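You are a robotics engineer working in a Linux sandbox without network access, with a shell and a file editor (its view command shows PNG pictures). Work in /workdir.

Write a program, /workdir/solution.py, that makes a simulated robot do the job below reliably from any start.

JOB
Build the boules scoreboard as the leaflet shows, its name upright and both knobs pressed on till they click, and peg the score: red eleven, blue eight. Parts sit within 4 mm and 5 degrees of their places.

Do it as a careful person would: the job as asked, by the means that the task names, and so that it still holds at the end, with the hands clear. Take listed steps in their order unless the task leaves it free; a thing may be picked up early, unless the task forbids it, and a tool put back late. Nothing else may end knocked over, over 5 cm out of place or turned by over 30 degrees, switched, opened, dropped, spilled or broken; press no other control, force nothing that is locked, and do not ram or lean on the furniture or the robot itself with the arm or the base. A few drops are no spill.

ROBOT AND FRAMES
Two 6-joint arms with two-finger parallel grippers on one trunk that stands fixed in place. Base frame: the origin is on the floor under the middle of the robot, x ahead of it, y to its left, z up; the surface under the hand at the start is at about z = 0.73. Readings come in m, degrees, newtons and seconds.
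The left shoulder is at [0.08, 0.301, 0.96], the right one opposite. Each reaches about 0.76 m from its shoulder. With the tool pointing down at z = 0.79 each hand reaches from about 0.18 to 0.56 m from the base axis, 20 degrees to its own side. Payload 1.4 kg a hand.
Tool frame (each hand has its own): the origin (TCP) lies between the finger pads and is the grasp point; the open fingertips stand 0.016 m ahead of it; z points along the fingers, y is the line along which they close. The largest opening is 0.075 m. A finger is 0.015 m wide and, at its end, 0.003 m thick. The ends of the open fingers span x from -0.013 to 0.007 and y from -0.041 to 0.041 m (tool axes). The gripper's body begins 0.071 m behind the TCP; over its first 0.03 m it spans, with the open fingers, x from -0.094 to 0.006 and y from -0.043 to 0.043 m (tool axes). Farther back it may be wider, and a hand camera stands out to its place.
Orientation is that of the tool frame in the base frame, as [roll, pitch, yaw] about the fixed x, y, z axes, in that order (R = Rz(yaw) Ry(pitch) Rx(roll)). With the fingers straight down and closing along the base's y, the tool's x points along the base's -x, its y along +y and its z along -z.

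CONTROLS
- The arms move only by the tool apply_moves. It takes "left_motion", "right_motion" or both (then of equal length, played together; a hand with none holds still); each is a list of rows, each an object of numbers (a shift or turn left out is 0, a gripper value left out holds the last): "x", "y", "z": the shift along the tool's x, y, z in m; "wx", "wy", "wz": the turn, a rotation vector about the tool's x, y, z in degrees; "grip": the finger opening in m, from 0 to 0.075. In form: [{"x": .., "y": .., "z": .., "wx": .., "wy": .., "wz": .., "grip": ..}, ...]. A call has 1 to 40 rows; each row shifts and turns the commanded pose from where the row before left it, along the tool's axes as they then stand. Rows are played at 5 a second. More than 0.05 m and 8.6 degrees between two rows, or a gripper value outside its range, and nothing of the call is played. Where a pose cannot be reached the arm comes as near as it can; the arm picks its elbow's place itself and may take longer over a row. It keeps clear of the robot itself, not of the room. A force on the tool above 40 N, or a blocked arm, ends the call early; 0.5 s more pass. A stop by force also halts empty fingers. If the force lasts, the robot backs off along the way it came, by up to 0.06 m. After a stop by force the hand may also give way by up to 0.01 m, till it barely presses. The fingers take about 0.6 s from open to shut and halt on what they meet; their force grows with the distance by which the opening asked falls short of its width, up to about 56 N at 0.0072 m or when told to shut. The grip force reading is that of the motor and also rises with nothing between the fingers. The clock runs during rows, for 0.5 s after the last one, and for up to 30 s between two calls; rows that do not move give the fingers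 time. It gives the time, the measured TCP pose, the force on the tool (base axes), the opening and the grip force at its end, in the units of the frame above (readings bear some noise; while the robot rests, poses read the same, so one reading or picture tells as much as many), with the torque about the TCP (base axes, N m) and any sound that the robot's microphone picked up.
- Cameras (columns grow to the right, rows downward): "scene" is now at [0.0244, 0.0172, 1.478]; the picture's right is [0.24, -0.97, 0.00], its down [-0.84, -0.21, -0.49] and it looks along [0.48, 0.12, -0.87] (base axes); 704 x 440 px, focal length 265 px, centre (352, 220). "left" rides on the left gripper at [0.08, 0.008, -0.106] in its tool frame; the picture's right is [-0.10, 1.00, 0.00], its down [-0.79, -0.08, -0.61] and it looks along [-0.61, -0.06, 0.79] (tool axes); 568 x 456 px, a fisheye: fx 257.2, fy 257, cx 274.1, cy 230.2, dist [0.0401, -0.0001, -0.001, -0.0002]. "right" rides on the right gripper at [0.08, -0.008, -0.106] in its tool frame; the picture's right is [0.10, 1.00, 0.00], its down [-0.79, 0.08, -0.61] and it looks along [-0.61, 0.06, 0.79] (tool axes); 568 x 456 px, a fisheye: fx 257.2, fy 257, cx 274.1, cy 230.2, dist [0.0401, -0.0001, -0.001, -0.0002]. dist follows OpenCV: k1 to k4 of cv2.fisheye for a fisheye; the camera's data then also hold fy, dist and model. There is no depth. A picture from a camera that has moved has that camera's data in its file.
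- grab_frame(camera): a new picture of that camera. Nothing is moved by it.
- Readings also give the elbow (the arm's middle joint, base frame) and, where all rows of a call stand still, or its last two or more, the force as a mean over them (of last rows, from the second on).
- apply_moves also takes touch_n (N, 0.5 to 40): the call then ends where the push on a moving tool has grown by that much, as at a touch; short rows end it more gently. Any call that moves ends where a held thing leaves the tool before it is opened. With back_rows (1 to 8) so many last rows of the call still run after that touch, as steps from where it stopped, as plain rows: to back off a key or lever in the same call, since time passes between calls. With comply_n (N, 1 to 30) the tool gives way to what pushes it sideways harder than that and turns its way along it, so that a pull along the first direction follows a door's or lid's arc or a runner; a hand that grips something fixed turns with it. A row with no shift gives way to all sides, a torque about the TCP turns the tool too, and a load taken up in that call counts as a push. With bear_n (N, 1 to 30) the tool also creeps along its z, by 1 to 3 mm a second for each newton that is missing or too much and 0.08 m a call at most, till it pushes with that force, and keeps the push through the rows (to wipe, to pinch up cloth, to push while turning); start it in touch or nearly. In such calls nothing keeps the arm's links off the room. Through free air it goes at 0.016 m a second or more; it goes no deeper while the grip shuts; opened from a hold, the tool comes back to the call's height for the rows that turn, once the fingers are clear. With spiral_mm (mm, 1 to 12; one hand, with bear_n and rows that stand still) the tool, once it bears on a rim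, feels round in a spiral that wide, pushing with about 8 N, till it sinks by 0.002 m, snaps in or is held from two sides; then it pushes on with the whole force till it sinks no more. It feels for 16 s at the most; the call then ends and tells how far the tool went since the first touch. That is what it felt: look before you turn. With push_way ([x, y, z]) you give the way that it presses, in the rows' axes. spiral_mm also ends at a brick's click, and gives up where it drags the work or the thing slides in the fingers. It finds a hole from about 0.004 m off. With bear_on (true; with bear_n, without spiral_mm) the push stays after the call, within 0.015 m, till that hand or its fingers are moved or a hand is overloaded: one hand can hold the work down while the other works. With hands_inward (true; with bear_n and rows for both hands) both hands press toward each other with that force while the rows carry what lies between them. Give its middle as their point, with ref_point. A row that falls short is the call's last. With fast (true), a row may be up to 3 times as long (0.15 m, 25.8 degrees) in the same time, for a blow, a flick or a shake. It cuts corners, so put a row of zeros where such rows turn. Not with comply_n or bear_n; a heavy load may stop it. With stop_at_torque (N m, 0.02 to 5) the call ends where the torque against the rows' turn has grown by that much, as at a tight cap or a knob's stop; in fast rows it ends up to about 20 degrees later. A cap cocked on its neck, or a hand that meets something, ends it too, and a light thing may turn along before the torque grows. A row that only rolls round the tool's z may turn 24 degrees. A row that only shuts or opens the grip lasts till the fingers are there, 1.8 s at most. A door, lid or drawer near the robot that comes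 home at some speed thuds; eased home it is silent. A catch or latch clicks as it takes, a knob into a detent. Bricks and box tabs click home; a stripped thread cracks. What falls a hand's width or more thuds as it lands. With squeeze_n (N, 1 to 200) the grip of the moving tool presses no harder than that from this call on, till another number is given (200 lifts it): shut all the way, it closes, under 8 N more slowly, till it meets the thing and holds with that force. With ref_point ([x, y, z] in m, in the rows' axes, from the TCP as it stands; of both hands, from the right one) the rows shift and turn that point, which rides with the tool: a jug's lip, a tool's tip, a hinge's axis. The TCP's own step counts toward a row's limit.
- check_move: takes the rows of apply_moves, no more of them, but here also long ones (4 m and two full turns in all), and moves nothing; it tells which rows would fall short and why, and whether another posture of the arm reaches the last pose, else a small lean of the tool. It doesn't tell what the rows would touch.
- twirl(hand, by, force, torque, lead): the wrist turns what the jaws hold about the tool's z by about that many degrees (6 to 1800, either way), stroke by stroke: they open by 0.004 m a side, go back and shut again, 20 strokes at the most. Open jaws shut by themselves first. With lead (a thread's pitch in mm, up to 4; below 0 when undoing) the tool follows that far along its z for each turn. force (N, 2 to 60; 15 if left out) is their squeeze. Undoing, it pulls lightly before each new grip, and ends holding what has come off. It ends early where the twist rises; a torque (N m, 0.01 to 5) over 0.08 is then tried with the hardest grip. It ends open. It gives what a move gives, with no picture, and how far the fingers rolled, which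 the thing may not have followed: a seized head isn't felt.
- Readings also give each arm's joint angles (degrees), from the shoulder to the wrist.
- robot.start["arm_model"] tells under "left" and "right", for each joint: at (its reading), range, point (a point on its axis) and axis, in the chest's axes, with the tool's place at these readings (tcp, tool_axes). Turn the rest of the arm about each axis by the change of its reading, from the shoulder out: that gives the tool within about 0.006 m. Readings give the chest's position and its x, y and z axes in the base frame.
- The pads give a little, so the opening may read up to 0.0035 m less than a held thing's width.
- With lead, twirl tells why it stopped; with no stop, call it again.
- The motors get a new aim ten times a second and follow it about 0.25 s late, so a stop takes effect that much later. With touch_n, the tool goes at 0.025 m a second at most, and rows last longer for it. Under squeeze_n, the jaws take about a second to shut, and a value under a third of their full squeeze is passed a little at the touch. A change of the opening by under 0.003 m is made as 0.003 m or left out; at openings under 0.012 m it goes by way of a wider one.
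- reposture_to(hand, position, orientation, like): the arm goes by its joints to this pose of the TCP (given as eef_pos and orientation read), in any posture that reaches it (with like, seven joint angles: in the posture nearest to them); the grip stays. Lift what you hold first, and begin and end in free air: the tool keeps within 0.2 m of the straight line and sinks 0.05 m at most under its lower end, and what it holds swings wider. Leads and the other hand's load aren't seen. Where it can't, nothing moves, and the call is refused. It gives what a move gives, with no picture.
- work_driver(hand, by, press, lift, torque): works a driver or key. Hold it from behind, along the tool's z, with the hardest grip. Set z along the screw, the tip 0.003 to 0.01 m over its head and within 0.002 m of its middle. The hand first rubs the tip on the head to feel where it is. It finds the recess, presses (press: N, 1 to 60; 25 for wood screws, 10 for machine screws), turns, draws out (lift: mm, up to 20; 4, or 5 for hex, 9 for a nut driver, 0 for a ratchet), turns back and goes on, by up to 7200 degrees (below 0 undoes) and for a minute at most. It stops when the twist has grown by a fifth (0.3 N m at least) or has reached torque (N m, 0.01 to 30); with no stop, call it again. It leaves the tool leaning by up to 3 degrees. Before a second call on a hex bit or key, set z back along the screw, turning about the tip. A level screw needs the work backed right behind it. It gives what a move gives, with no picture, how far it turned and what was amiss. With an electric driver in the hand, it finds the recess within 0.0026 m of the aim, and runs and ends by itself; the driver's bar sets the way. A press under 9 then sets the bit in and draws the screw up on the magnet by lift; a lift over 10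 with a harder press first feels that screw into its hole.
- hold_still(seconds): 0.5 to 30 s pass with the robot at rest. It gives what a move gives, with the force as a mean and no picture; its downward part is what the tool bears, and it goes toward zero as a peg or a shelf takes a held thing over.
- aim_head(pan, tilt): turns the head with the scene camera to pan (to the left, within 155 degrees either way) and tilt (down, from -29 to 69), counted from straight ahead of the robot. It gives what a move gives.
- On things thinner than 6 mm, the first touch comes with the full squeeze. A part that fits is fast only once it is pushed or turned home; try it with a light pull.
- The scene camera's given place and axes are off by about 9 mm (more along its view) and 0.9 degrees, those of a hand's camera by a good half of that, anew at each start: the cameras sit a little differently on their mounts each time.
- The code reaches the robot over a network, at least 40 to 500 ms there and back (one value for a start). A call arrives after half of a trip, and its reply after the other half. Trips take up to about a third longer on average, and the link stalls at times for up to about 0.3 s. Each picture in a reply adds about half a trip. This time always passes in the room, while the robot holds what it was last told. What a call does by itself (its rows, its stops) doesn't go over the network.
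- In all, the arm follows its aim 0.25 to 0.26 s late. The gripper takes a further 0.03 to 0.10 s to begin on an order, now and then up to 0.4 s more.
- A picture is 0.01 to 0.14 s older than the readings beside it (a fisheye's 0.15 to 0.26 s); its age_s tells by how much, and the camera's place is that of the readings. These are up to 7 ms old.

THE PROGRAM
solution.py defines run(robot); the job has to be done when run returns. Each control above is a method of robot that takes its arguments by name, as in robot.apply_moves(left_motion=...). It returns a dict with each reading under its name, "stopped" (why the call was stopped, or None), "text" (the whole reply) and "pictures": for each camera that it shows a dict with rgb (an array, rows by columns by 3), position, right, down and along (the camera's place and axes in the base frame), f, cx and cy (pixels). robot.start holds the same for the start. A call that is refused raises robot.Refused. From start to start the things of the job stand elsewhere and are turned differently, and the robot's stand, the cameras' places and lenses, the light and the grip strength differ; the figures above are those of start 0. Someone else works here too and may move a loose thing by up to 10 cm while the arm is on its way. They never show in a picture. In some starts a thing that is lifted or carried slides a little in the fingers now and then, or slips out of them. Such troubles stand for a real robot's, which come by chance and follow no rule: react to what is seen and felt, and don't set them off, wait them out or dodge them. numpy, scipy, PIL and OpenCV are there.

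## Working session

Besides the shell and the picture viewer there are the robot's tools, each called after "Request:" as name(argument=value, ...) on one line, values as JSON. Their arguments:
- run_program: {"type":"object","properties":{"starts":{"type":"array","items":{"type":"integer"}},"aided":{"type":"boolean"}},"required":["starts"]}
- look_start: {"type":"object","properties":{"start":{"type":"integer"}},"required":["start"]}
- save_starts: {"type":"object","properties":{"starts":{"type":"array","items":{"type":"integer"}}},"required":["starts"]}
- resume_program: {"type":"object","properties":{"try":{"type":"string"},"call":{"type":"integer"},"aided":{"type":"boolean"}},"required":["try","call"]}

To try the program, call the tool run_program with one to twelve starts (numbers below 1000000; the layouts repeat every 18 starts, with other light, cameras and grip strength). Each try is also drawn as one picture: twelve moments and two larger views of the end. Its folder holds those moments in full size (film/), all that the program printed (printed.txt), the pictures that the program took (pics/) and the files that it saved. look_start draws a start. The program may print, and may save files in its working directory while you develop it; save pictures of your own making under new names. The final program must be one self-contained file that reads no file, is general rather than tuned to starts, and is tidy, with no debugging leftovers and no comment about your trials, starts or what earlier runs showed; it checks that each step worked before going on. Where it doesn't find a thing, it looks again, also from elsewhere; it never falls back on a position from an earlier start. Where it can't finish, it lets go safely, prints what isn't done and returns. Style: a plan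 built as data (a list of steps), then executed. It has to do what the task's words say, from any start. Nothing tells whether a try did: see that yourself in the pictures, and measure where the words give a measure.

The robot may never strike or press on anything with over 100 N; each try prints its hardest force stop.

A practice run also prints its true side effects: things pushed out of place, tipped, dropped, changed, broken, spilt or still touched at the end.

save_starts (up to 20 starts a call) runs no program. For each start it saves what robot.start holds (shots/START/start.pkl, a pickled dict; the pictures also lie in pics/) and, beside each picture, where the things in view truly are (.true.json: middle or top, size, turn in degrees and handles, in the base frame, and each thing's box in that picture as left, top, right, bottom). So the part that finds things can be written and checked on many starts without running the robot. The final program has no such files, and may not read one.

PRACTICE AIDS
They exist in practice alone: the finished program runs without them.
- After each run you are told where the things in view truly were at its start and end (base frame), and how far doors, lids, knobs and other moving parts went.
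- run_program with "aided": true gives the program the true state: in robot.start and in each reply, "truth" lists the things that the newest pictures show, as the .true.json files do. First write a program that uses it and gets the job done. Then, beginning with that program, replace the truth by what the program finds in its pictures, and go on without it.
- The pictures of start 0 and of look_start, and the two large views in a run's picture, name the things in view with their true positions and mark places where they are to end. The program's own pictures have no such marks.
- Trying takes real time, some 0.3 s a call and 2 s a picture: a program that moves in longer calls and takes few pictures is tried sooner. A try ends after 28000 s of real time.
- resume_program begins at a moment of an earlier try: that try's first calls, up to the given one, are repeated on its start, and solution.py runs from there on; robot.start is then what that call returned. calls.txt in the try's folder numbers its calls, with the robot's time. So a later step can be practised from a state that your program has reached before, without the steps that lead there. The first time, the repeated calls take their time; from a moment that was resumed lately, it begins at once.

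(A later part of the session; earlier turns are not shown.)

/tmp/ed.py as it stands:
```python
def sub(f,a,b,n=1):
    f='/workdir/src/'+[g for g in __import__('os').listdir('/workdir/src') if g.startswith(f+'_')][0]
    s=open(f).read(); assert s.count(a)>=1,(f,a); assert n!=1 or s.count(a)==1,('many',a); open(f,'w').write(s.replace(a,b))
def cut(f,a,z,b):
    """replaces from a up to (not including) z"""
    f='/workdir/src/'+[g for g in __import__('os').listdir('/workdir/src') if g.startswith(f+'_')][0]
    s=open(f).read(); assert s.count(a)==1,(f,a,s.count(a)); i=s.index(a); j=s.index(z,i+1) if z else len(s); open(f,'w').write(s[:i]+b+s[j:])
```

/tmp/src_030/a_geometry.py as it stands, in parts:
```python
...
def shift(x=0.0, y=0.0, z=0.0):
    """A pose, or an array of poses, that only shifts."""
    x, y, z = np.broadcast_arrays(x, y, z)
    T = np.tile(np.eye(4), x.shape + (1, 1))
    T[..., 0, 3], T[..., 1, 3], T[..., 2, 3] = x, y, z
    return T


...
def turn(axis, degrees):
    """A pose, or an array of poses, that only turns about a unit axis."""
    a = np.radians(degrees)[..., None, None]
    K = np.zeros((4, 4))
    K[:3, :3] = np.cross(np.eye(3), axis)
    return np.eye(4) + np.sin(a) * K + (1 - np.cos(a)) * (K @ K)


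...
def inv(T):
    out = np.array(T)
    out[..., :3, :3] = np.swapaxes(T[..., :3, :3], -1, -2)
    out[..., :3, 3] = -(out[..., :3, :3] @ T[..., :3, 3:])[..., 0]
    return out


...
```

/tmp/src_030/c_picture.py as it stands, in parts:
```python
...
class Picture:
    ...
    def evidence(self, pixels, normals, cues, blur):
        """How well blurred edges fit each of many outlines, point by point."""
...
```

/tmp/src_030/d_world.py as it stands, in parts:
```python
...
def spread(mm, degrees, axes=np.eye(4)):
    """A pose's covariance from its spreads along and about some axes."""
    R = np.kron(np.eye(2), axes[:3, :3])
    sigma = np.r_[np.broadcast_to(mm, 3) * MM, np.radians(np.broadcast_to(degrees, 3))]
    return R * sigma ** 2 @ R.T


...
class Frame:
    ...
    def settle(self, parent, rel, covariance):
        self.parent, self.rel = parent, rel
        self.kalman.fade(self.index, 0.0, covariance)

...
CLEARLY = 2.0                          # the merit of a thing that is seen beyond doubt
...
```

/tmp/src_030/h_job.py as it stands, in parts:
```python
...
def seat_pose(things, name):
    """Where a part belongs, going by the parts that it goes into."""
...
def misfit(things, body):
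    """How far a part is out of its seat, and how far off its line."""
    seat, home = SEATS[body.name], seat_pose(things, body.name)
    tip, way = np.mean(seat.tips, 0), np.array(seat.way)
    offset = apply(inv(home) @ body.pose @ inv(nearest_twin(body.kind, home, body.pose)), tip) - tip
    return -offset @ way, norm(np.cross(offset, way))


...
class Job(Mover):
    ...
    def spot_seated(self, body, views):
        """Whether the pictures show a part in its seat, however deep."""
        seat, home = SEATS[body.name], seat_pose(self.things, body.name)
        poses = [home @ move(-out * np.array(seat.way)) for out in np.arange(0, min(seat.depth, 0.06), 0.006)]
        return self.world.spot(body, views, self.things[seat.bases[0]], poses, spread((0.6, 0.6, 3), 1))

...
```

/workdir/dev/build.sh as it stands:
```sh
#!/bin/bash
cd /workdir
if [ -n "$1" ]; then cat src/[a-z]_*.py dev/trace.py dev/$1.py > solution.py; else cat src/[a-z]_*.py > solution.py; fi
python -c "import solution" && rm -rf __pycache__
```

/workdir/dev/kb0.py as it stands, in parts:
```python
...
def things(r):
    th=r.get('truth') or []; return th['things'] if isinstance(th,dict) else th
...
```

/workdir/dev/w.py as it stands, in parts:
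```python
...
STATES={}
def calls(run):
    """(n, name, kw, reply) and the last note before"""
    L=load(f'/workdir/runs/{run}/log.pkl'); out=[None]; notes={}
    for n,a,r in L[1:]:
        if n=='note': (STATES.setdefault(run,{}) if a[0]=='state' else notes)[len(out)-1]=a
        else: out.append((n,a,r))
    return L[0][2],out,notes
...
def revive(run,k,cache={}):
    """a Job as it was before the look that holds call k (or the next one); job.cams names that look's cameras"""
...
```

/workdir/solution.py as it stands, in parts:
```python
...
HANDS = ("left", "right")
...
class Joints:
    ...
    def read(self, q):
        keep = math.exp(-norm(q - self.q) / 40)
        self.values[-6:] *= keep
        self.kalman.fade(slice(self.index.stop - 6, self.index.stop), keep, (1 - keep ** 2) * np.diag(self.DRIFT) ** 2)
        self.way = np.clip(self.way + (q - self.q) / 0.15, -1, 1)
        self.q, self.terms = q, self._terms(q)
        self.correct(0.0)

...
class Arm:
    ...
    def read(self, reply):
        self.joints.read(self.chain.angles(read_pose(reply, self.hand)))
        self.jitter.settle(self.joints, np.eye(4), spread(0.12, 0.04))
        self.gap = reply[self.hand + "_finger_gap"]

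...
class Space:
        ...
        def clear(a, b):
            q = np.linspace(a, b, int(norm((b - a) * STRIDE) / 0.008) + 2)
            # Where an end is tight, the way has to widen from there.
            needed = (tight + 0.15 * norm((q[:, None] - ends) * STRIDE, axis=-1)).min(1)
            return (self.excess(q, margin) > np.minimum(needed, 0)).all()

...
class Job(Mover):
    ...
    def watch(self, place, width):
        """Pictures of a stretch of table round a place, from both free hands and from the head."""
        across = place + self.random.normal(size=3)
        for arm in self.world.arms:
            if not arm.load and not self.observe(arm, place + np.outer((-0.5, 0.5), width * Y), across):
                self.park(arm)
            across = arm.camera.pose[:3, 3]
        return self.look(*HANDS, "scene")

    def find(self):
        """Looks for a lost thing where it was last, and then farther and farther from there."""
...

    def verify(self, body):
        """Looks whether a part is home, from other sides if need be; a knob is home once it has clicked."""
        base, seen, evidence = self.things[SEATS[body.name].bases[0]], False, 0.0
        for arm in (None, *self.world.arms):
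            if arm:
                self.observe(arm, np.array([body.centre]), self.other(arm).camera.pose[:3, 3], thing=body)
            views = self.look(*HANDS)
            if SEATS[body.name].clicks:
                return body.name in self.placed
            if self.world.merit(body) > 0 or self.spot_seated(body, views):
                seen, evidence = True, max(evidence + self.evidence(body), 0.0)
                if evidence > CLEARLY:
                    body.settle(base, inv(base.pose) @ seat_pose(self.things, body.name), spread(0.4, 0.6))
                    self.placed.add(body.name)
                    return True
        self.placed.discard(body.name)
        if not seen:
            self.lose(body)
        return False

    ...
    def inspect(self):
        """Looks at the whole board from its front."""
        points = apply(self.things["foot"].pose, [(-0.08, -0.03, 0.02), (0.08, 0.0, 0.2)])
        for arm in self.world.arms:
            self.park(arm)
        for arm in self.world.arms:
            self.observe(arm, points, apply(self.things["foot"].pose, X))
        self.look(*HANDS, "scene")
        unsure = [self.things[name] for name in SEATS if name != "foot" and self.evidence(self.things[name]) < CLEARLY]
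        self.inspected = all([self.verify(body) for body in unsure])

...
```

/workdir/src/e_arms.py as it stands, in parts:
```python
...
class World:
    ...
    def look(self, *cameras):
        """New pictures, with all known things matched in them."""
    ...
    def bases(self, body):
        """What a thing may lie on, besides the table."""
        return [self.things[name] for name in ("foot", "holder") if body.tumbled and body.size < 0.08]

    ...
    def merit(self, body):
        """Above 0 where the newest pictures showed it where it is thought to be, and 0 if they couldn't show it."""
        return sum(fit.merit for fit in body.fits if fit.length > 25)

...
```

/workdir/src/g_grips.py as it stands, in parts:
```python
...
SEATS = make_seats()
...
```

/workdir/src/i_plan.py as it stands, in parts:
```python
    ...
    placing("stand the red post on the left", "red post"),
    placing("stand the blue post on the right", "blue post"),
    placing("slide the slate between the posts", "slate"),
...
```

```bash
cd /workdir/dev; cat > drift.py <<'E'
from w import *
for run in sys.argv[1:]:
    run=os.path.basename(glob.glob('/workdir/runs/%s*'%run.replace('/','_start'))[0]); st,C,N=calls(run)
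    k=max(j for j,s in STATES[run].items() if len(s[1])==3)
    for name,D in (('none',np.eye(4)),('tilt x',shift(z=.17)@turn(X,1.5)@shift(z=-.17)),('tilt y',shift(z=.17)@turn(Y,1.5)@shift(z=-.17)),('up',shift(z=.0033)),('aside',shift(y=.0043))):
        job=revive(run,k+2); w=job.world; b=w.things['blue post']
        kids=[(m,m.pose) for m in w.things.values() if m.parent is b]; b.rel=b.rel@D
        for m,P in kids: m.rel=inv(b.pose)@P
        views=job.look(*job.cams); s=lambda:'merit %4.1f misfit %4.1f/%3.1f evidence %4.1f'%(w.merit(b),*(np.array(misfit(w.things,b))*1e3),job.evidence(b))
        a=s()
        if job.evidence(b)<CLEARLY: a+='  afresh %s '%job.spot_seated(b,views)+s()
        print(run,'%-7s'%name,a,' others',' '.join('%.0f'%job.evidence(w.things[n]) for n in SEATS if n!='foot'),flush=True)
E
(timeout 560 python drift.py 030/181 030/182 030/188 030/194 > /tmp/d1.txt 2>&1 &  timeout 560 python drift.py 030/195 030/196 030/198 028/170 > /tmp/d2.txt 2>&1; wait); cat /tmp/d1.txt /tmp/d2.txt
```

```text
030_start181 none    merit 15.3 misfit  0.4/0.2 evidence 15.3  others 3 15 0 14 1 9 5 4 -2 4
030_start181 tilt x  merit 13.4 misfit  1.2/0.8 evidence 13.4  others 3 13 0 14 3 9 5 4 -2 6
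030_start181 tilt y  merit 16.8 misfit  0.2/0.6 evidence 16.8  others 4 17 0 14 1 9 5 4 -2 6
030_start181 up      merit 14.2 misfit  3.7/0.1 evidence -2.0  afresh True merit 17.7 misfit  1.4/0.4 evidence 17.7  others 3 18 3 14 2 6 5 2 -2 3
030_start181 aside   merit 16.5 misfit  1.0/1.5 evidence 16.5  others 4 16 3 14 1 9 5 4 -2 -2
030_start182 none    merit 13.6 misfit  0.9/0.2 evidence 13.6  others 8 14 4 8 6 9 6 6 2 5
030_start182 tilt x  merit 10.4 misfit  0.8/2.3 evidence 10.4  others 8 10 4 9 6 9 6 6 2 7
030_start182 tilt y  merit 13.2 misfit  0.9/0.6 evidence 13.2  others 8 13 4 8 7 9 6 6 2 5
030_start182 up      merit  5.9 misfit  4.2/0.0 evidence -2.0  afresh True merit 13.7 misfit  1.3/0.5 evidence 13.7  others 8 14 4 6 7 8 6 6 2 6
030_start182 aside   merit  8.6 misfit -0.8/1.4 evidence  8.6  others 8 9 3 7 7 -2 6 6 2 -2
030_start188 none    merit 15.8 misfit  0.2/0.3 evidence 15.8  others 7 16 0 9 -0 5 7 6 1 6
030_start188 tilt x  merit  9.6 misfit -0.0/4.7 evidence -2.0  afresh True merit 16.4 misfit  0.3/0.7 evidence 16.4  others 6 16 0 8 -0 6 7 6 1 7
030_start188 tilt y  merit 15.7 misfit  0.7/0.7 evidence 15.7  others 9 16 0 9 -0 4 7 6 1 6
030_start188 up      merit 15.6 misfit  2.6/0.6 evidence 15.6  others 10 16 2 9 -1 5 5 5 1 5
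030_start188 aside   merit 13.4 misfit  0.8/1.3 evidence 13.4  others 9 13 3 9 0 -2 7 6 1 -2
030_start194 none    merit 13.1 misfit  0.7/0.5 evidence 13.1  others 12 13 0 8 -2 3 8 8 3 3
030_start194 tilt x  merit 12.2 misfit  0.6/4.3 evidence -2.0  afresh True merit 13.8 misfit  0.8/0.5 evidence 13.8  others 11 14 0 8 -2 3 7 8 3 5
030_start194 tilt y  merit 13.5 misfit  0.6/0.5 evidence 13.5  others 12 14 0 8 -2 3 8 8 3 3
030_start194 up      merit 10.7 misfit  3.9/0.9 evidence -2.0  afresh True merit 13.0 misfit  3.4/0.5 evidence -2.0  others 12 -2 0 -2 -2 2 6 8 3 4
030_start194 aside   merit 12.3 misfit -0.0/1.8 evidence 12.3  others 11 12 0 7 -2 -2 7 7 3 -2
030_start195 none    merit  9.6 misfit  1.1/0.9 evidence  9.6  others 8 10 6 6 6 7 6 6 -2 7
030_start195 tilt x  merit  9.0 misfit  0.9/0.7 evidence  9.0  others 9 9 5 6 6 8 7 6 6 8
030_start195 tilt y  merit  9.9 misfit  1.0/1.1 evidence  9.9  others 9 10 5 7 5 6 7 6 5 7
030_start195 up      merit  2.0 misfit  4.2/0.8 evidence -2.0  afresh True merit  9.7 misfit  1.5/0.8 evidence  9.7  others 9 10 5 6 6 6 6 6 5 6
030_start195 aside   merit  9.5 misfit  0.7/1.0 evidence  9.5  others 10 9 5 6 6 -2 7 6 6 -2
030_start196 none    merit 18.6 misfit  0.7/0.3 evidence 18.6  others 14 19 0 3 -2 6 6 8 1 5
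030_start196 tilt x  merit 12.2 misfit  0.6/4.8 evidence -2.0  afresh True merit 19.2 misfit  0.6/0.7 evidence 19.2  others -2 19 0 6 -2 5 6 7 3 8
030_start196 tilt y  merit 18.7 misfit  0.9/1.0 evidence 18.7  others 11 19 0 4 2 5 7 8 5 8
030_start196 up      merit 17.7 misfit  3.9/0.2 evidence -2.0  afresh True merit 19.3 misfit  3.9/0.3 evidence -2.0  others -2 -2 6 4 -2 6 4 8 1 6
030_start196 aside   merit 15.9 misfit  0.7/4.3 evidence -2.0  afresh True merit 19.2 misfit  0.9/2.7 evidence 19.2  others 13 19 3 4 -2 6 6 8 2 -2
030_start198 none    merit 16.0 misfit  0.8/0.2 evidence 16.0  others 14 16 0 15 1 1 7 8 5 9
030_start198 tilt x  merit 15.8 misfit  1.3/0.3 evidence 15.8  others 14 16 0 15 1 -2 7 8 5 9
030_start198 tilt y  merit 16.7 misfit  1.0/0.4 evidence 16.7  others 14 17 0 15 1 -2 6 8 5 9
030_start198 up      merit 16.7 misfit  1.6/0.6 evidence 16.7  others 14 17 0 15 1 2 6 8 5 7
030_start198 aside   merit 15.4 misfit  0.8/0.1 evidence 15.4  others 14 15 0 15 1 6 7 8 5 -2
028_start170 none    merit 13.8 misfit  0.4/0.2 evidence 13.8  others 11 14 3 14 4 10 7 7 7 6
028_start170 tilt x  merit  7.9 misfit  0.4/1.9 evidence  7.9  others 11 8 3 14 4 10 7 7 7 7
028_start170 tilt y  merit 14.6 misfit  0.4/0.3 evidence 14.6  others 9 15 3 14 4 9 7 8 7 6
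028_start170 up      merit 13.2 misfit  3.6/0.2 evidence -2.0  afresh True merit 14.5 misfit  3.2/0.3 evidence -2.0  others 8 -2 2 13 4 8 5 5 10 6
028_start170 aside   merit 13.5 misfit  0.6/0.7 evidence 13.5  others 9 13 3 14 4 10 7 7 6 9
```

```bash
cd /workdir/dev; cat > drift2.py <<'E'
from w import *
def reset(job):
    for name,seat in SEATS.items():
        if seat.bases:
            base=job.things[seat.bases[0]]; job.things[name].settle(base,inv(base.pose)@seat_pose(job.things,name),spread(0.4,0.6))
for run in sys.argv[1:]:
    run=os.path.basename(glob.glob('/workdir/runs/%s*'%run.replace('/','_start'))[0]); st,C,N=calls(run)
    k=max(j for j,s in STATES[run].items() if len(s[1])==3)
    for name in ('as is','reset'):
        job=revive(run,k+2); w=job.world
        if name=='reset': reset(job)
        views=job.look(*job.cams)
        print(run,'%-6s'%name,' '.join('%s %2.0f(%2.0f)'%(n[0]+n.split()[-1][:2],job.evidence(w.things[n]),w.merit(w.things[n])) for n in SEATS if n!='foot'),'foot %.0f'%w.merit(w.things['foot']),flush=True)
E
(timeout 560 python drift2.py 030/{181,182,183,186,188,190,192,194,195,196,197,198} > /tmp/d1.txt 2>&1 &  timeout 560 python drift2.py 028/{165,166,167,169,170,171,173,175,176,179} 027/{147,160} > /tmp/d2.txt 2>&1; wait); cat /tmp/d1.txt /tmp/d2.txt
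```

```text
030_start181 as is  rpo  3( 3) bpo 15(15) ssl  0( 0) nba 14(14) fkn  1( 1) skn  9( 9) cch  5( 5) jja  4( 4) fpe -2( 3) spe  4( 4) foot 8
030_start181 reset  rpo  9( 9) bpo 16(16) ssl  0( 0) nba 14(14) fkn  3( 3) skn  9( 9) cch  4( 4) jja  4( 4) fpe  2( 2) spe  5( 5) foot 9
030_start182 as is  rpo  8( 8) bpo 14(14) ssl  4( 4) nba  8( 8) fkn  6( 6) skn  9( 9) cch  6( 6) jja  6( 6) fpe  2( 2) spe  5( 5) foot 8
030_start182 reset  rpo  8( 8) bpo 14(14) ssl  4( 4) nba  8( 8) fkn  6( 6) skn  9( 9) cch  7( 7) jja  7( 7) fpe  3( 3) spe  6( 6) foot 9
030_start183 as is  rpo 16(16) bpo 15(15) ssl  5( 5) nba 11(11) fkn  4( 4) skn  4( 4) cch  7( 7) jja  7( 7) fpe  4( 4) spe  7( 7) foot 11
030_start183 reset  rpo 15(15) bpo 16(16) ssl  4( 4) nba 11(11) fkn  4( 4) skn  4( 4) cch  7( 7) jja  7( 7) fpe  3( 3) spe  8( 8) foot 13
030_start186 as is  rpo  9( 9) bpo 17(17) ssl -2( 9) nba 10(10) fkn  2( 2) skn  5( 5) cch  8( 8) jja  8( 8) fpe  5( 5) spe  7( 7) foot 14
030_start186 reset  rpo 10(10) bpo 19(19) ssl  0( 0) nba 13(13) fkn  5( 5) skn  7( 7) cch  8( 8) jja  8( 8) fpe  4( 4) spe  8( 8) foot 15
030_start188 as is  rpo  7( 7) bpo 16(16) ssl  0( 0) nba  9( 9) fkn -0(-0) skn  5( 5) cch  7( 7) jja  6( 6) fpe  1( 1) spe  6( 6) foot 10
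030_start188 reset  rpo  9( 9) bpo 16(16) ssl  3( 3) nba  8( 8) fkn  0( 0) skn  6( 6) cch  7( 7) jja  7( 7) fpe  1( 1) spe  7( 7) foot 10
030_start190 as is  rpo 12(12) bpo 19(19) ssl  4( 4) nba 16(16) fkn  5( 5) skn  7( 7) cch  8( 8) jja  8( 8) fpe  6( 6) spe  6( 6) foot 13
030_start190 reset  rpo 13(13) bpo 19(19) ssl  4( 4) nba 17(17) fkn  6( 6) skn  7( 7) cch  7( 7) jja  8( 8) fpe  3( 3) spe  8( 8) foot 14
030_start192 as is  rpo 19(19) bpo 18(18) ssl  3( 3) nba 12(12) fkn  6( 6) skn 11(11) cch  6( 6) jja 10(10) fpe  8( 8) spe  8( 8) foot 13
030_start192 reset  rpo 19(19) bpo 18(18) ssl  3( 3) nba 15(15) fkn  6( 6) skn 10(10) cch  8( 8) jja 10(10) fpe  8( 8) spe  7( 7) foot 13
030_start194 as is  rpo 12(12) bpo 13(13) ssl  0( 0) nba  8( 8) fkn -2( 0) skn  3( 3) cch  8( 8) jja  8( 8) fpe  3( 3) spe  3( 3) foot 9
030_start194 reset  rpo 12(12) bpo 14(14) ssl  0( 0) nba  8( 8) fkn  0( 0) skn  3( 3) cch  8( 8) jja  8( 8) fpe  3( 3) spe  3( 3) foot 11
030_start195 as is  rpo  8( 8) bpo 10(10) ssl  6( 6) nba  6( 6) fkn  6( 6) skn  7( 7) cch  6( 6) jja  6( 6) fpe -2( 6) spe  7( 7) foot 11
030_start195 reset  rpo 11(11) bpo  9( 9) ssl  2( 2) nba  8( 8) fkn  5( 5) skn  6( 6) cch  6( 6) jja  6( 6) fpe  5( 5) spe  7( 7) foot 11
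030_start196 as is  rpo 14(14) bpo 19(19) ssl  0( 0) nba  3( 3) fkn -2( 0) skn  6( 6) cch  6( 6) jja  8( 8) fpe  1( 1) spe  5( 5) foot 11
030_start196 reset  rpo 13(13) bpo 19(19) ssl  6( 6) nba  7( 7) fkn  3( 3) skn  6( 6) cch  6( 6) jja  8( 8) fpe  6( 6) spe  8( 8) foot 12
030_start197 as is  rpo  5( 5) bpo 19(19) ssl  5( 5) nba 11(11) fkn  7( 7) skn  7( 7) cch  8( 8) jja  7( 7) fpe  2( 2) spe  8( 8) foot 12
030_start197 reset  rpo 11(11) bpo 19(19) ssl  0( 0) nba 11(11) fkn  4( 4) skn  7( 7) cch  8( 8) jja  7( 7) fpe  2( 2) spe  9( 9) foot 13
030_start198 as is  rpo 14(14) bpo 16(16) ssl  0( 0) nba 15(15) fkn  1( 1) skn  1( 1) cch  7( 7) jja  8( 8) fpe  5( 5) spe  9( 9) foot 13
030_start198 reset  rpo 14(14) bpo 16(16) ssl  0( 0) nba 15(15) fkn  1( 1) skn  6( 6) cch  6( 6) jja  8( 8) fpe  7( 7) spe 10(10) foot 13
028_start165 as is  rpo 12(12) bpo 18(18) ssl  4( 4) nba  8( 8) fkn  3( 3) skn  9( 9) cch  7( 7) jja  9( 9) fpe  2( 2) spe  6( 6) foot 11
028_start165 reset  rpo 12(12) bpo 17(17) ssl  3( 3) nba  9( 9) fkn  2( 2) skn  9( 9) cch  7( 7) jja  9( 9) fpe  1( 1) spe  7( 7) foot 12
028_start166 as is  rpo  9( 9) bpo 22(22) ssl  4( 4) nba 12(12) fkn  0( 0) skn  7( 7) cch  8( 8) jja  5( 5) fpe  0( 0) spe 11(11) foot 15
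028_start166 reset  rpo  9( 9) bpo 22(22) ssl  3( 3) nba 14(14) fkn  0( 0) skn  8( 8) cch  8( 8) jja  5( 5) fpe  0( 0) spe 10(10) foot 15
028_start167 as is  rpo  4( 4) bpo 15(15) ssl  1( 1) nba  8( 8) fkn  4( 4) skn  7( 7) cch  5( 5) jja  6( 6) fpe  2( 2) spe  4( 4) foot 11
028_start167 reset  rpo  5( 5) bpo 14(14) ssl  0( 0) nba  8( 8) fkn  5( 5) skn  8( 8) cch  5( 5) jja  7( 7) fpe  1( 1) spe  5( 5) foot 12
028_start169 as is  rpo 13(13) bpo 17(17) ssl  4( 4) nba 10(10) fkn  2( 2) skn  5( 5) cch  8( 8) jja  7( 7) fpe  6( 6) spe  6( 6) foot 13
028_start169 reset  rpo 13(13) bpo 17(17) ssl  4( 4) nba 10(10) fkn  2( 2) skn  6( 6) cch  8( 8) jja  7( 7) fpe  4( 4) spe  8( 8) foot 15
028_start170 as is  rpo 11(11) bpo 14(14) ssl  3( 3) nba 14(14) fkn  4( 4) skn 10(10) cch  7( 7) jja  7( 7) fpe  7( 7) spe  6( 6) foot 16
028_start170 reset  rpo 10(10) bpo 14(14) ssl  5( 5) nba 15(15) fkn  5( 5) skn 11(11) cch  8( 8) jja  9( 9) fpe  7( 7) spe  8( 8) foot 16
028_start171 as is  rpo 15(15) bpo 16(16) ssl  5( 5) nba 10(10) fkn  2( 2) skn  5( 5) cch  8( 8) jja  7( 7) fpe  7( 7) spe  5( 5) foot 10
028_start171 reset  rpo 15(15) bpo 15(15) ssl  2( 2) nba 10(10) fkn  2( 2) skn  5( 5) cch  8( 8) jja  7( 7) fpe  6( 6) spe  7( 7) foot 11
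028_start173 as is  rpo 16(16) bpo 19(19) ssl  3( 3) nba 12(12) fkn  4( 4) skn  9( 9) cch  8( 8) jja  7( 7) fpe  5( 5) spe  5( 5) foot 9
028_start173 reset  rpo 15(15) bpo 19(19) ssl  2( 2) nba 12(12) fkn  4( 4) skn  9( 9) cch  7( 7) jja  7( 7) fpe  3( 3) spe  6( 6) foot 11
028_start175 as is  rpo  6( 6) bpo 15(15) ssl 11(11) nba 13(13) fkn  2( 2) skn 10(10) cch  7( 7) jja  8( 8) fpe  3( 3) spe  8( 8) foot 9
028_start175 reset  rpo  7( 7) bpo 16(16) ssl  3( 3) nba 16(16) fkn  3( 3) skn 11(11) cch  7( 7) jja  8( 8) fpe  3( 3) spe  9( 9) foot 10
028_start176 as is  rpo 14(14) bpo 19(19) ssl  0( 0) nba  7( 7) fkn  0( 0) skn  7( 7) cch  8( 8) jja  8( 8) fpe  2( 2) spe  7( 7) foot 14
028_start176 reset  rpo 14(14) bpo 20(20) ssl  0( 0) nba  9( 9) fkn  0( 0) skn  7( 7) cch  8( 8) jja  8( 8) fpe  2( 2) spe  6( 6) foot 15
028_start179 as is  rpo 15(15) bpo 18(18) ssl  3( 3) nba  9( 9) fkn  3( 3) skn  5( 5) cch  7( 7) jja  8( 8) fpe  7( 7) spe  9( 9) foot 10
028_start179 reset  rpo 15(15) bpo 20(20) ssl  4( 4) nba  9( 9) fkn  3( 3) skn  5( 5) cch  7( 7) jja  8( 8) fpe  5( 5) spe  7( 7) foot 11
027_start147 as is  rpo 15(15) bpo 19(19) ssl  2( 2) nba 12(12) fkn  6( 6) skn  9( 9) cch  7( 7) jja  8( 8) fpe  6( 6) spe -2( 9) foot 14
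027_start147 reset  rpo 15(15) bpo 19(19) ssl  0( 0) nba 16(16) fkn  5( 5) skn 10(10) cch  6( 6) jja  8( 8) fpe  6( 6) spe -2( 9) foot 14
027_start160 as is  rpo 13(13) bpo 18(18) ssl  4( 4) nba 14(14) fkn  0( 0) skn 10(10) cch  7( 7) jja  8( 8) fpe -2( 6) spe  6( 6) foot 10
027_start160 reset  rpo 13(13) bpo 19(19) ssl  4( 4) nba 14(14) fkn  0( 0) skn  9( 9) cch  8( 8) jja  8( 8) fpe  5( 5) spe  7( 7) foot 11
```

```bash
cd /workdir; python - <<'E'
exec(open('/tmp/ed.py').read())
sub('h','''    def verify(self, body):
        """Looks whether a part is home, from other sides if need be; a knob is home once it has clicked."""
        base, seen, evidence = self.things[SEATS[body.name].bases[0]], False, 0.0
''','''    def take_as_home(self, body):
        """Puts a part's estimate exactly in its seat."""
        base = self.things[SEATS[body.name].bases[0]]
        body.settle(base, inv(base.pose) @ seat_pose(self.things, body.name), spread(0.4, 0.6))

    def verify(self, body):
        """Looks whether a part is home, from other sides if need be; a knob is home once it has clicked."""
        seen, evidence = False, 0.0
''')
sub('h','''                    body.settle(base, inv(base.pose) @ seat_pose(self.things, body.name), spread(0.4, 0.6))
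                    self.placed.add(body.name)
''','''                    self.take_as_home(body)
                    self.placed.add(body.name)
                    body.failures.clear()
''')
sub('h','''        """Looks at the whole board from its front."""
        points =''','''        """Looks at the whole board from its front; estimates drift, so it is matched afresh with the board as it should be."""
        parts = [self.things[name] for name in SEATS if name != "foot"]
        points =''')
sub('h','''        self.look(*HANDS, "scene")
        unsure = [self.things[name] for name in SEATS if name != "foot" and self.evidence(self.things[name]) < CLEARLY]
''','''        for body in parts:
            self.take_as_home(body)
        self.look(*HANDS, "scene")
        unsure = [body for body in parts if self.evidence(body) < CLEARLY]
''')
E
dev/build.sh; diff solution.py /tmp/final_031.py; grep -n "failures" solution.py; cp solution.py /tmp/final_032.py; cd dev; (SITE=1 timeout 500 python -u fake.py 3 2>&1 | tail -8)
```

```text
2358,2362d2357
<     def take_as_home(self, body):
<         """Puts a part's estimate exactly in its seat."""
<         base = self.things[SEATS[body.name].bases[0]]
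<         body.settle(base, inv(base.pose) @ seat_pose(self.things, body.name), spread(0.4, 0.6))
< 
2365c2360
<         seen, evidence = False, 0.0
---
>         base, seen, evidence = self.things[SEATS[body.name].bases[0]], False, 0.0
2375c2370
<                     self.take_as_home(body)
---
>                     body.settle(base, inv(base.pose) @ seat_pose(self.things, body.name), spread(0.4, 0.6))
2377d2371
<                     body.failures.clear()
2455,2456c2449
<         """Looks at the whole board from its front; estimates drift, so it is matched afresh with the board as it should be."""
<         parts = [self.things[name] for name in SEATS if name != "foot"]
---
>         """Looks at the whole board from its front."""
2462,2463d2454
<         for body in parts:
<             self.take_as_home(body)
2465c2456
<         unsure = [body for body in parts if self.evidence(body) < CLEARLY]
---
>         unsure = [self.things[name] for name in SEATS if name != "foot" and self.evidence(self.things[name]) < CLEARLY]
790:        self.failures = []       # the arms and grips that it didn't work with
1692:        for failed, pose in body.failures:
2208:        body.tumbled &= bool(body.failures)
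2377:                    body.failures.clear()
2410:            arm.wariness *= bool(body.failures)
2413:        if body.seated and not body.failures and self.verify(body):
2429:                body.failures.append((leg.arm, leg.grip.pose))
3: (0.44 0.07) -70 47s  n=16 nba:l ffo:l rpo:l bpo:l bpo:l ssl:l nba:l fkn:r fkn:l 35N skn:r 27N cch:r jja:r fpe:l spe:r | robot 901s pics 119 cpu 86s
```

Request:
run_program(starts=[307,309,314,318,320,322,326,328,331,335,337,341], aided=false)

```text
start 307: the program ran to its end; ended at 1658 s after 981 calls; force stops 0; side effects: none; picture: runs/032_start307/film.png
truly, at the start (base frame, m): scoreboard foot middle [0.491, 0.198, 0.745], turned 176.0 degrees; red score post middle [0.492, 0.458, 0.739], turned -90.0 degrees; score peg middle [0.33, -0.094, 0.737], turned -55.0 degrees; blue score post middle [0.426, 0.358, 0.739], turned -97.0 degrees; score peg middle [0.403, -0.03, 0.737], turned -103.0 degrees; slate middle [0.489, 0.002, 0.816], turned -71.0 degrees; chalk stick middle [0.517, -0.08, 0.766], turned -71.0 degrees; jack ball middle [0.534, -0.131, 0.767], turned -71.0 degrees; name bar middle [0.316, 0.121, 0.742], turned 101.0 degrees; ball knob middle [0.446, 0.099, 0.747], turned 117.0 degrees; ball knob middle [0.463, -0.2, 0.747], turned 147.0 degrees; slate holder middle [0.506, -0.05, 0.743], turned -71.0 degrees; scoreboard leaflet middle [0.741, 0.152, 0.863], turned -94.0 degrees
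truly, at the end (base frame, m): scoreboard foot middle [0.49, 0.205, 0.745], turned 177.0 degrees; red score post middle [0.551, 0.18, 0.846], turned 177.0 degrees; score peg middle [0.435, 0.197, 0.856], turned 180.0 degrees; blue score post middle [0.427, 0.187, 0.846], turned 177.0 degrees; score peg middle [0.545, 0.191, 0.876], turned 179.0 degrees; slate middle [0.488, 0.183, 0.836], turned -3.0 degrees; chalk stick middle [0.466, 0.233, 0.767], turned -93.0 degrees; jack ball middle [0.516, 0.23, 0.771], turned -3.0 degrees; name bar middle [0.489, 0.183, 0.933], turned 177.0 degrees; ball knob middle [0.424, 0.187, 0.962], turned 71.0 degrees; ball knob middle [0.554, 0.18, 0.962], turned 171.0 degrees
peg red 11: the first peg isn't home
peg red 11: the first peg isn't home
The board is built and the score is pegged.

start 309: the program ran to its end; ended at 1776 s after 999 calls; force stops 0; side effects: none; picture: runs/032_start309/film.png
truly, at the start (base frame, m): scoreboard foot middle [0.574, 0.059, 0.745], turned 41.0 degrees; red score post middle [0.461, 0.385, 0.739], turned -86.0 degrees; score peg middle [0.516, -0.09, 0.737], turned -116.0 degrees; blue score post middle [0.523, 0.3, 0.739], turned -92.0 degrees; score peg middle [0.372, -0.087, 0.737], turned -54.0 degrees; slate middle [0.644, -0.141, 0.816], turned -60.0 degrees; chalk stick middle [0.687, -0.217, 0.766], turned -60.0 degrees; jack ball middle [0.713, -0.264, 0.767], turned -60.0 degrees; name bar middle [0.386, 0.153, 0.742], turned -113.0 degrees; ball knob middle [0.521, -0.309, 0.747], turned 171.0 degrees; ball knob middle [0.509, -0.202, 0.747], turned 39.0 degrees
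truly, at the end (base frame, m): scoreboard foot middle [0.498, -0.108, 0.745], turned -92.0 degrees; red score post middle [0.522, -0.046, 0.846], turned -92.0 degrees; score peg middle [0.508, -0.163, 0.856], turned -85.0 degrees; blue score post middle [0.518, -0.17, 0.846], turned -92.0 degrees; score peg middle [0.511, -0.053, 0.876], turned -90.0 degrees; slate middle [0.52, -0.108, 0.836], turned -91.0 degrees; chalk stick middle [0.471, -0.131, 0.767], turned -62.0 degrees; jack ball middle [0.473, -0.082, 0.771], turned -47.0 degrees; name bar middle [0.52, -0.108, 0.933], turned 89.0 degrees; ball knob middle [0.518, -0.173, 0.962], turned -178.0 degrees; ball knob middle [0.522, -0.043, 0.962], turned 33.0 degrees
The board is built and the score is pegged.

start 314: the program ran to its end; ended at 1769 s after 1010 calls; force stops 0; side effects: none; picture: runs/032_start314/film.png
truly, at the start (base frame, m): scoreboard foot middle [0.442, 0.182, 0.745], turned 75.0 degrees; red score post middle [0.389, 0.49, 0.739], turned -85.0 degrees; score peg middle [0.333, 0.03, 0.737], turned -92.0 degrees; blue score post middle [0.402, 0.397, 0.739], turned -91.0 degrees; score peg middle [0.205, -0.065, 0.737], turned -58.0 degrees; slate middle [0.547, -0.043, 0.816], turned -116.0 degrees; chalk stick middle [0.509, -0.121, 0.766], turned -116.0 degrees; jack ball middle [0.485, -0.17, 0.767], turned -116.0 degrees; name bar middle [0.272, 0.131, 0.742], turned -90.0 degrees; ball knob middle [0.214, 0.191, 0.747], turned 154.0 degrees; ball knob middle [0.372, -0.199, 0.747], turned 115.0 degrees; slate holder middle [0.523, -0.093, 0.743], turned -116.0 degrees; scoreboard leaflet middle [0.645, 0.26, 0.863], turned -92.0 degrees
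truly, at the end (base frame, m): scoreboard foot middle [0.434, 0.205, 0.745], turned -91.0 degrees; red score post middle [0.457, 0.267, 0.846], turned -91.0 degrees; score peg middle [0.444, 0.15, 0.855], turned -84.0 degrees; blue score post middle [0.454, 0.143, 0.846], turned -91.0 degrees; score peg middle [0.446, 0.26, 0.876], turned 179.0 degrees; slate middle [0.456, 0.204, 0.836], turned -91.0 degrees; chalk stick middle [0.407, 0.181, 0.767], turned -77.0 degrees; jack ball middle [0.408, 0.231, 0.771], turned -90.0 degrees; name bar middle [0.456, 0.205, 0.933], turned 89.0 degrees; ball knob middle [0.457, 0.27, 0.962], turned -132.0 degrees; ball knob middle [0.454, 0.14, 0.962], turned 125.0 degrees
lay the foot ready: something stops the fingers before the foot
peg blue 8: the second peg isn't home
The board is built and the score is pegged.

start 318: the program ran to its end; ended at 1481 s after 827 calls; force stops 0; side effects: none; picture: runs/032_start318/film.png
truly, at the start (base frame, m): scoreboard foot middle [0.426, 0.209, 0.745], turned -70.0 degrees; red score post middle [0.367, 0.489, 0.739], turned -79.0 degrees; score peg middle [0.268, 0.044, 0.737], turned -104.0 degrees; blue score post middle [0.4, 0.384, 0.739], turned -91.0 degrees; score peg middle [0.336, -0.093, 0.737], turned -64.0 degrees; slate middle [0.52, -0.077, 0.816], turned -83.0 degrees; chalk stick middle [0.53, -0.163, 0.766], turned -83.0 degrees; jack ball middle [0.537, -0.217, 0.767], turned -83.0 degrees; name bar middle [0.264, 0.173, 0.742], turned 89.0 degrees; ball knob middle [0.393, -0.029, 0.747], turned 151.0 degrees; ball knob middle [0.399, -0.126, 0.747], turned 101.0 degrees; slate holder middle [0.526, -0.131, 0.743], turned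 -83.0 degrees
truly, at the end (base frame, m): scoreboard foot middle [0.419, 0.208, 0.745], turned -70.0 degrees; red score post middle [0.419, 0.274, 0.846], turned -70.0 degrees; score peg middle [0.411, 0.264, 0.876], turned -73.0 degrees; blue score post middle [0.461, 0.157, 0.846], turned -70.0 degrees; score peg middle [0.449, 0.161, 0.856], turned -67.0 degrees; slate middle [0.44, 0.217, 0.836], turned -70.0 degrees; chalk stick middle [0.404, 0.176, 0.767], turned -55.0 degrees; jack ball middle [0.387, 0.223, 0.771], turned -107.0 degrees; name bar middle [0.441, 0.216, 0.933], turned 110.0 degrees; ball knob middle [0.462, 0.154, 0.962], turned 172.0 degrees; ball knob middle [0.418, 0.277, 0.962], turned 135.0 degrees
The board is built and the score is pegged.

start 320: the program ran to its end; ended at 1900 s after 1112 calls; force stops 0; side effects: none; picture: runs/032_start320/film.png
truly, at the start (base frame, m): scoreboard foot middle [0.609, 0.259, 0.745], turned -72.0 degrees; red score post middle [0.491, 0.568, 0.739], turned -74.0 degrees; score peg middle [0.405, 0.008, 0.737], turned -118.0 degrees; blue score post middle [0.481, 0.448, 0.739], turned -86.0 degrees; score peg middle [0.386, -0.075, 0.737], turned -70.0 degrees; slate middle [0.497, 0.005, 0.816], turned -87.0 degrees; chalk stick middle [0.501, -0.082, 0.766], turned -87.0 degrees; jack ball middle [0.504, -0.135, 0.767], turned -87.0 degrees; name bar middle [0.414, 0.167, 0.742], turned -94.0 degrees; ball knob middle [0.36, 0.22, 0.747], turned 156.0 degrees; ball knob middle [0.489, 0.261, 0.747], turned -169.0 degrees; slate holder middle [0.5, -0.05, 0.743], turned -87.0 degrees
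truly, at the end (base frame, m): scoreboard foot middle [0.503, 0.257, 0.745], turned -50.0 degrees; red score post middle [0.48, 0.319, 0.846], turned -50.0 degrees; score peg middle [0.547, 0.223, 0.856], turned -54.0 degrees; blue score post middle [0.559, 0.224, 0.846], turned -50.0 degrees; score peg middle [0.477, 0.307, 0.877], turned -54.0 degrees; slate middle [0.52, 0.272, 0.836], turned -51.0 degrees; chalk stick middle [0.499, 0.222, 0.767], turned -35.0 degrees; jack ball middle [0.467, 0.26, 0.771], turned -49.0 degrees; name bar middle [0.521, 0.272, 0.933], turned -50.0 degrees; ball knob middle [0.478, 0.322, 0.962], turned 165.0 degrees; ball knob middle [0.561, 0.222, 0.962], turned 158.0 degrees
stand the red post on the left: no grip takes the red post to its place
stand the red post on the left: no grip takes the red post to its place
stand the red post on the left: no grip takes the red post to its place
stand the red post on the left: no grip takes the red post to its place
stand the red post on the left: no grip takes the red post to its place
stand the red post on the left: no grip takes the red post to its place
stand the red post on the left: no grip takes the red post to its place
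The board is built and the score is pegged.

start 322: the program ran to its end; ended at 1870 s after 1008 calls; force stops 1, the hardest at 40 N; side effects: none; picture: runs/032_start322/film.png
truly, at the start (base frame, m): scoreboard foot middle [0.469, 0.066, 0.745], turned 177.0 degrees; red score post middle [0.454, 0.468, 0.739], turned -120.0 degrees; score peg middle [0.351, -0.075, 0.737], turned -127.0 degrees; blue score post middle [0.503, 0.347, 0.739], turned -89.0 degrees; score peg middle [0.265, -0.093, 0.737], turned -103.0 degrees; slate middle [0.554, -0.122, 0.816], turned -104.0 degrees; chalk stick middle [0.532, -0.206, 0.766], turned -104.0 degrees; jack ball middle [0.518, -0.258, 0.767], turned -104.0 degrees; name bar middle [0.405, 0.222, 0.742], turned 41.0 degrees; ball knob middle [0.359, -0.224, 0.747], turned -80.0 degrees; ball knob middle [0.303, 0.114, 0.747], turned -97.0 degrees; scoreboard leaflet middle [0.733, 0.154, 0.863], turned -89.0 degrees; slate holder middle [0.54, -0.175, 0.743], turned -104.0 degrees
truly, at the end (base frame, m): scoreboard foot middle [0.469, 0.045, 0.745], turned -141.0 degrees; red score post middle [0.531, 0.066, 0.846], turned -141.0 degrees; score peg middle [0.52, 0.07, 0.876], turned -140.0 degrees; blue score post middle [0.434, -0.011, 0.846], turned -141.0 degrees; score peg middle [0.433, 0.001, 0.856], turned -137.0 degrees; slate middle [0.484, 0.028, 0.836], turned -141.0 degrees; chalk stick middle [0.434, 0.05, 0.767], turned -111.0 degrees; jack ball middle [0.472, 0.081, 0.771], turned -56.0 degrees; name bar middle [0.483, 0.028, 0.933], turned 39.0 degrees; ball knob middle [0.432, -0.013, 0.962], turned -53.0 degrees; ball knob middle [0.534, 0.068, 0.962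], turned -42.0 degrees
lay the jack on its ring: stopped in row 5 (right hand): the force on the tool passed its limit at 40 N (the readings are from after the stop); the commanded pose is now the measured one
The board is built and the score is pegged.

start 326: the program ran to its end; ended at 1732 s after 1036 calls; force stops 0; side effects: none; picture: runs/032_start326/film.png
truly, at the start (base frame, m): scoreboard foot middle [0.412, 0.149, 0.745], turned -94.0 degrees; red score post middle [0.504, 0.474, 0.739], turned -101.0 degrees; score peg middle [0.328, -0.08, 0.737], turned -84.0 degrees; blue score post middle [0.36, 0.351, 0.739], turned -110.0 degrees; score peg middle [0.393, -0.162, 0.737], turned -110.0 degrees; slate middle [0.489, -0.061, 0.816], turned -88.0 degrees; chalk stick middle [0.492, -0.148, 0.766], turned -88.0 degrees; jack ball middle [0.493, -0.202, 0.767], turned -88.0 degrees; name bar middle [0.282, 0.174, 0.742], turned 108.0 degrees; ball knob middle [0.532, 0.06, 0.747], turned -18.0 degrees; ball knob middle [0.421, -0.028, 0.747], turned -78.0 degrees; slate holder middle [0.491, -0.116, 0.743], turned -88.0 degrees; scoreboard leaflet middle [0.715, 0.088, 0.863], turned -94.0 degrees
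truly, at the end (base frame, m): scoreboard foot middle [0.46, 0.219, 0.745], turned -148.0 degrees; red score post middle [0.524, 0.234, 0.846], turned -148.0 degrees; score peg middle [0.419, 0.18, 0.856], turned -145.0 degrees; blue score post middle [0.419, 0.168, 0.846], turned -148.0 degrees; score peg middle [0.512, 0.239, 0.876], turned -148.0 degrees; slate middle [0.472, 0.201, 0.836], turned 32.0 degrees; chalk stick middle [0.425, 0.229, 0.767], turned -117.0 degrees; jack ball middle [0.467, 0.255, 0.771], turned -7.0 degrees; name bar middle [0.471, 0.201, 0.933], turned -148.0 degrees; ball knob middle [0.416, 0.166, 0.962], turned -17.0 degrees; ball knob middle [0.526, 0.235, 0.962], turned -47.0 degrees
stand the chalk in its hole: the chalk won't go in
The board is built and the score is pegged.

start 328: the program ran to its end; ended at 1803 s after 1019 calls; force stops 0; side effects: none; picture: runs/032_start328/film.png
truly, at the start (base frame, m): scoreboard foot middle [0.422, 0.125, 0.745], turned -103.0 degrees; red score post middle [0.483, 0.415, 0.739], turned -116.0 degrees; score peg middle [0.354, -0.039, 0.737], turned -106.0 degrees; blue score post middle [0.438, 0.293, 0.739], turned -86.0 degrees; score peg middle [0.242, -0.122, 0.737], turned -69.0 degrees; slate middle [0.495, -0.077, 0.816], turned -87.0 degrees; chalk stick middle [0.5, -0.164, 0.766], turned -87.0 degrees; jack ball middle [0.503, -0.217, 0.767], turned -87.0 degrees; name bar middle [0.242, 0.002, 0.742], turned 49.0 degrees; ball knob middle [0.365, -0.235, 0.747], turned 69.0 degrees; ball knob middle [0.206, -0.192, 0.747], turned 73.0 degrees; slate holder middle [0.498, -0.132, 0.743], turned -87.0 degrees; scoreboard leaflet middle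 [0.671, 0.075, 0.863], turned -87.0 degrees
truly, at the end (base frame, m): scoreboard foot middle [0.403, 0.15, 0.745], turned -149.0 degrees; red score post middle [0.468, 0.163, 0.846], turned -149.0 degrees; score peg middle [0.362, 0.112, 0.855], turned -148.0 degrees; blue score post middle [0.362, 0.098, 0.846], turned -149.0 degrees; score peg middle [0.455, 0.169, 0.876], turned -146.0 degrees; slate middle [0.415, 0.131, 0.836], turned -148.0 degrees; chalk stick middle [0.369, 0.158, 0.767], turned -103.0 degrees; jack ball middle [0.411, 0.185, 0.771], turned -30.0 degrees; name bar middle [0.415, 0.13, 0.933], turned 31.0 degrees; ball knob middle [0.47, 0.164, 0.962], turned 130.0 degrees; ball knob middle [0.359, 0.097, 0.962], turned 92.0 degrees
stand the chalk in its hole: the chalk isn't where it was
The board is built and the score is pegged.

start 331: the program ran to its end; ended at 1629 s after 877 calls; force stops 0; side effects: none; picture: runs/032_start331/film.png
truly, at the start (base frame, m): scoreboard foot middle [0.534, 0.159, 0.745], turned -64.0 degrees; red score post middle [0.455, 0.409, 0.739], turned -88.0 degrees; score peg middle [0.448, -0.032, 0.737], turned -99.0 degrees; blue score post middle [0.535, 0.328, 0.739], turned -86.0 degrees; score peg middle [0.439, -0.075, 0.737], turned -70.0 degrees; slate middle [0.672, -0.098, 0.816], turned -114.0 degrees; chalk stick middle [0.637, -0.177, 0.766], turned -114.0 degrees; jack ball middle [0.615, -0.227, 0.767], turned -114.0 degrees; name bar middle [0.368, 0.112, 0.742], turned -78.0 degrees; ball knob middle [0.432, -0.209, 0.747], turned -107.0 degrees; ball knob middle [0.481, -0.201, 0.747], turned -7.0 degrees
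truly, at the end (base frame, m): scoreboard foot middle [0.482, -0.033, 0.745], turned -101.0 degrees; red score post middle [0.516, 0.024, 0.846], turned -101.0 degrees; score peg middle [0.504, 0.019, 0.876], turned -104.0 degrees; blue score post middle [0.492, -0.097, 0.846], turned -101.0 degrees; score peg middle [0.483, -0.088, 0.856], turned -97.0 degrees; slate middle [0.504, -0.038, 0.836], turned -101.0 degrees; chalk stick middle [0.451, -0.053, 0.767], turned -86.0 degrees; jack ball middle [0.462, -0.003, 0.771], turned 42.0 degrees; name bar middle [0.504, -0.037, 0.933], turned -101.0 degrees; ball knob middle [0.517, 0.027, 0.962], turned -57.0 degrees; ball knob middle [0.492, -0.1, 0.962], turned -1.0 degrees
The board is built and the score is pegged.

start 335: the program ran to its end; ended at 1299 s after 668 calls; force stops 0; side effects: none; picture: runs/032_start335/film.png
truly, at the start (base frame, m): scoreboard foot middle [0.537, 0.209, 0.745], turned -111.0 degrees; red score post middle [0.44, 0.488, 0.739], turned -99.0 degrees; score peg middle [0.357, 0.066, 0.737], turned -121.0 degrees; blue score post middle [0.444, 0.389, 0.739], turned -84.0 degrees; score peg middle [0.387, -0.111, 0.737], turned -61.0 degrees; slate middle [0.557, -0.043, 0.816], turned -101.0 degrees; chalk stick middle [0.539, -0.128, 0.766], turned -101.0 degrees; jack ball middle [0.528, -0.181, 0.767], turned -101.0 degrees; name bar middle [0.408, 0.067, 0.742], turned 91.0 degrees; ball knob middle [0.691, 0.012, 0.747], turned -165.0 degrees; ball knob middle [0.386, 0.216, 0.747], turned 154.0 degrees
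truly, at the end (base frame, m): scoreboard foot middle [0.412, -0.036, 0.745], turned -90.0 degrees; red score post middle [0.433, 0.026, 0.846], turned -90.0 degrees; score peg middle [0.496, -0.282, 0.737], turned -92.0 degrees; blue score post middle [0.434, -0.098, 0.846], turned -89.0 degrees; score peg middle [0.574, -0.267, 0.737], turned -83.0 degrees; slate middle [0.433, -0.037, 0.836], turned -89.0 degrees; jack ball middle [0.528, -0.181, 0.767], turned -101.0 degrees; name bar middle [0.433, -0.036, 0.933], turned 90.0 degrees; ball knob middle [0.712, -0.041, 0.747], turned -164.0 degrees; ball knob middle [0.433, 0.029, 0.962], turned 138.0 degrees
make room for the board: the second knob isn't where it was
press the right knob on till it clicks: no grip takes the second knob to its place
press the right knob on till it clicks: no grip takes the second knob to its place
press the right knob on till it clicks: no grip takes the second knob to its place
press the right knob on till it clicks: no grip takes the second knob to its place
press the right knob on till it clicks: no grip takes the second knob to its place
press the right knob on till it clicks: no grip takes the second knob to its place
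press the right knob on till it clicks: no grip takes the second knob to its place
press the right knob on till it clicks: no grip takes the second knob to its place
Not done: press the right knob on till it clicks; stand the chalk in its hole; lay the jack on its ring; peg red 11; peg blue 8; look the board over

start 337: the program ran to its end; ended at 1596 s after 1006 calls; force stops 0; side effects: none; picture: runs/032_start337/film.png
truly, at the start (base frame, m): scoreboard foot middle [0.563, 0.117, 0.745], turned -98.0 degrees; red score post middle [0.464, 0.451, 0.739], turned -71.0 degrees; score peg middle [0.426, -0.028, 0.737], turned -122.0 degrees; blue score post middle [0.539, 0.301, 0.739], turned -86.0 degrees; score peg middle [0.373, -0.056, 0.737], turned -108.0 degrees; slate middle [0.509, -0.095, 0.816], turned -74.0 degrees; chalk stick middle [0.532, -0.178, 0.766], turned -74.0 degrees; jack ball middle [0.547, -0.23, 0.767], turned -74.0 degrees; name bar middle [0.444, 0.116, 0.742], turned -97.0 degrees; ball knob middle [0.388, -0.218, 0.747], turned 127.0 degrees; ball knob middle [0.379, 0.048, 0.747], turned 87.0 degrees
truly, at the end (base frame, m): scoreboard foot middle [0.475, 0.112, 0.745], turned -61.0 degrees; red score post middle [0.464, 0.177, 0.846], turned -61.0 degrees; score peg middle [0.511, 0.069, 0.855], turned -54.0 degrees; blue score post middle [0.524, 0.069, 0.846], turned -61.0 degrees; score peg middle [0.458, 0.166, 0.876], turned -72.0 degrees; slate middle [0.495, 0.122, 0.836], turned -60.0 degrees; chalk stick middle [0.465, 0.078, 0.767], turned -46.0 degrees; jack ball middle [0.44, 0.122, 0.771], turned -113.0 degrees; name bar middle [0.494, 0.124, 0.933], turned -60.0 degrees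; ball knob middle [0.463, 0.18, 0.962], turned 142.0 degrees; ball knob middle [0.526, 0.066, 0.962], turned 132.0 degrees
press the right knob on till it clicks: no grip takes the second knob to its place
The board is built and the score is pegged.

start 341: the program ran to its end; ended at 1836 s after 980 calls; force stops 0; side effects: none; picture: runs/032_start341/film.png
truly, at the start (base frame, m): scoreboard foot middle [0.494, 0.115, 0.745], turned 101.0 degrees; red score post middle [0.402, 0.391, 0.739], turned -71.0 degrees; score peg middle [0.323, -0.134, 0.737], turned -117.0 degrees; blue score post middle [0.414, 0.286, 0.739], turned -94.0 degrees; score peg middle [0.251, -0.202, 0.737], turned -118.0 degrees; slate middle [0.482, -0.173, 0.816], turned -99.0 degrees; chalk stick middle [0.468, -0.259, 0.766], turned -99.0 degrees; jack ball middle [0.459, -0.313, 0.767], turned -99.0 degrees; name bar middle [0.376, 0.008, 0.742], turned -83.0 degrees; ball knob middle [0.581, -0.154, 0.747], turned -10.0 degrees; ball knob middle [0.253, -0.035, 0.747], turned -105.0 degrees; slate holder middle [0.473, -0.228, 0.743], turned -99.0 degrees; scoreboard leaflet middle [0.691, 0.193, 0.863], turned -92.0 degrees
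truly, at the end (base frame, m): scoreboard foot middle [0.438, 0.022, 0.745], turned -132.0 degrees; red score post middle [0.496, 0.053, 0.846], turned -132.0 degrees; score peg middle [0.411, -0.026, 0.855], turned -125.0 degrees; blue score post middle [0.413, -0.039, 0.846], turned -132.0 degrees; score peg middle [0.483, 0.055, 0.877], turned -131.0 degrees; slate middle [0.456, 0.008, 0.836], turned -132.0 degrees; chalk stick middle [0.402, 0.02, 0.767], turned -102.0 degrees; jack ball middle [0.436, 0.058, 0.771], turned 50.0 degrees; name bar middle [0.455, 0.007, 0.933], turned -132.0 degrees; ball knob middle [0.411, -0.041, 0.962], turned 26.0 degrees; ball knob middle [0.498, 0.056, 0.962], turned -84.0 degrees
peg red 11: the first peg isn't home
The board is built and the score is pegged.
```

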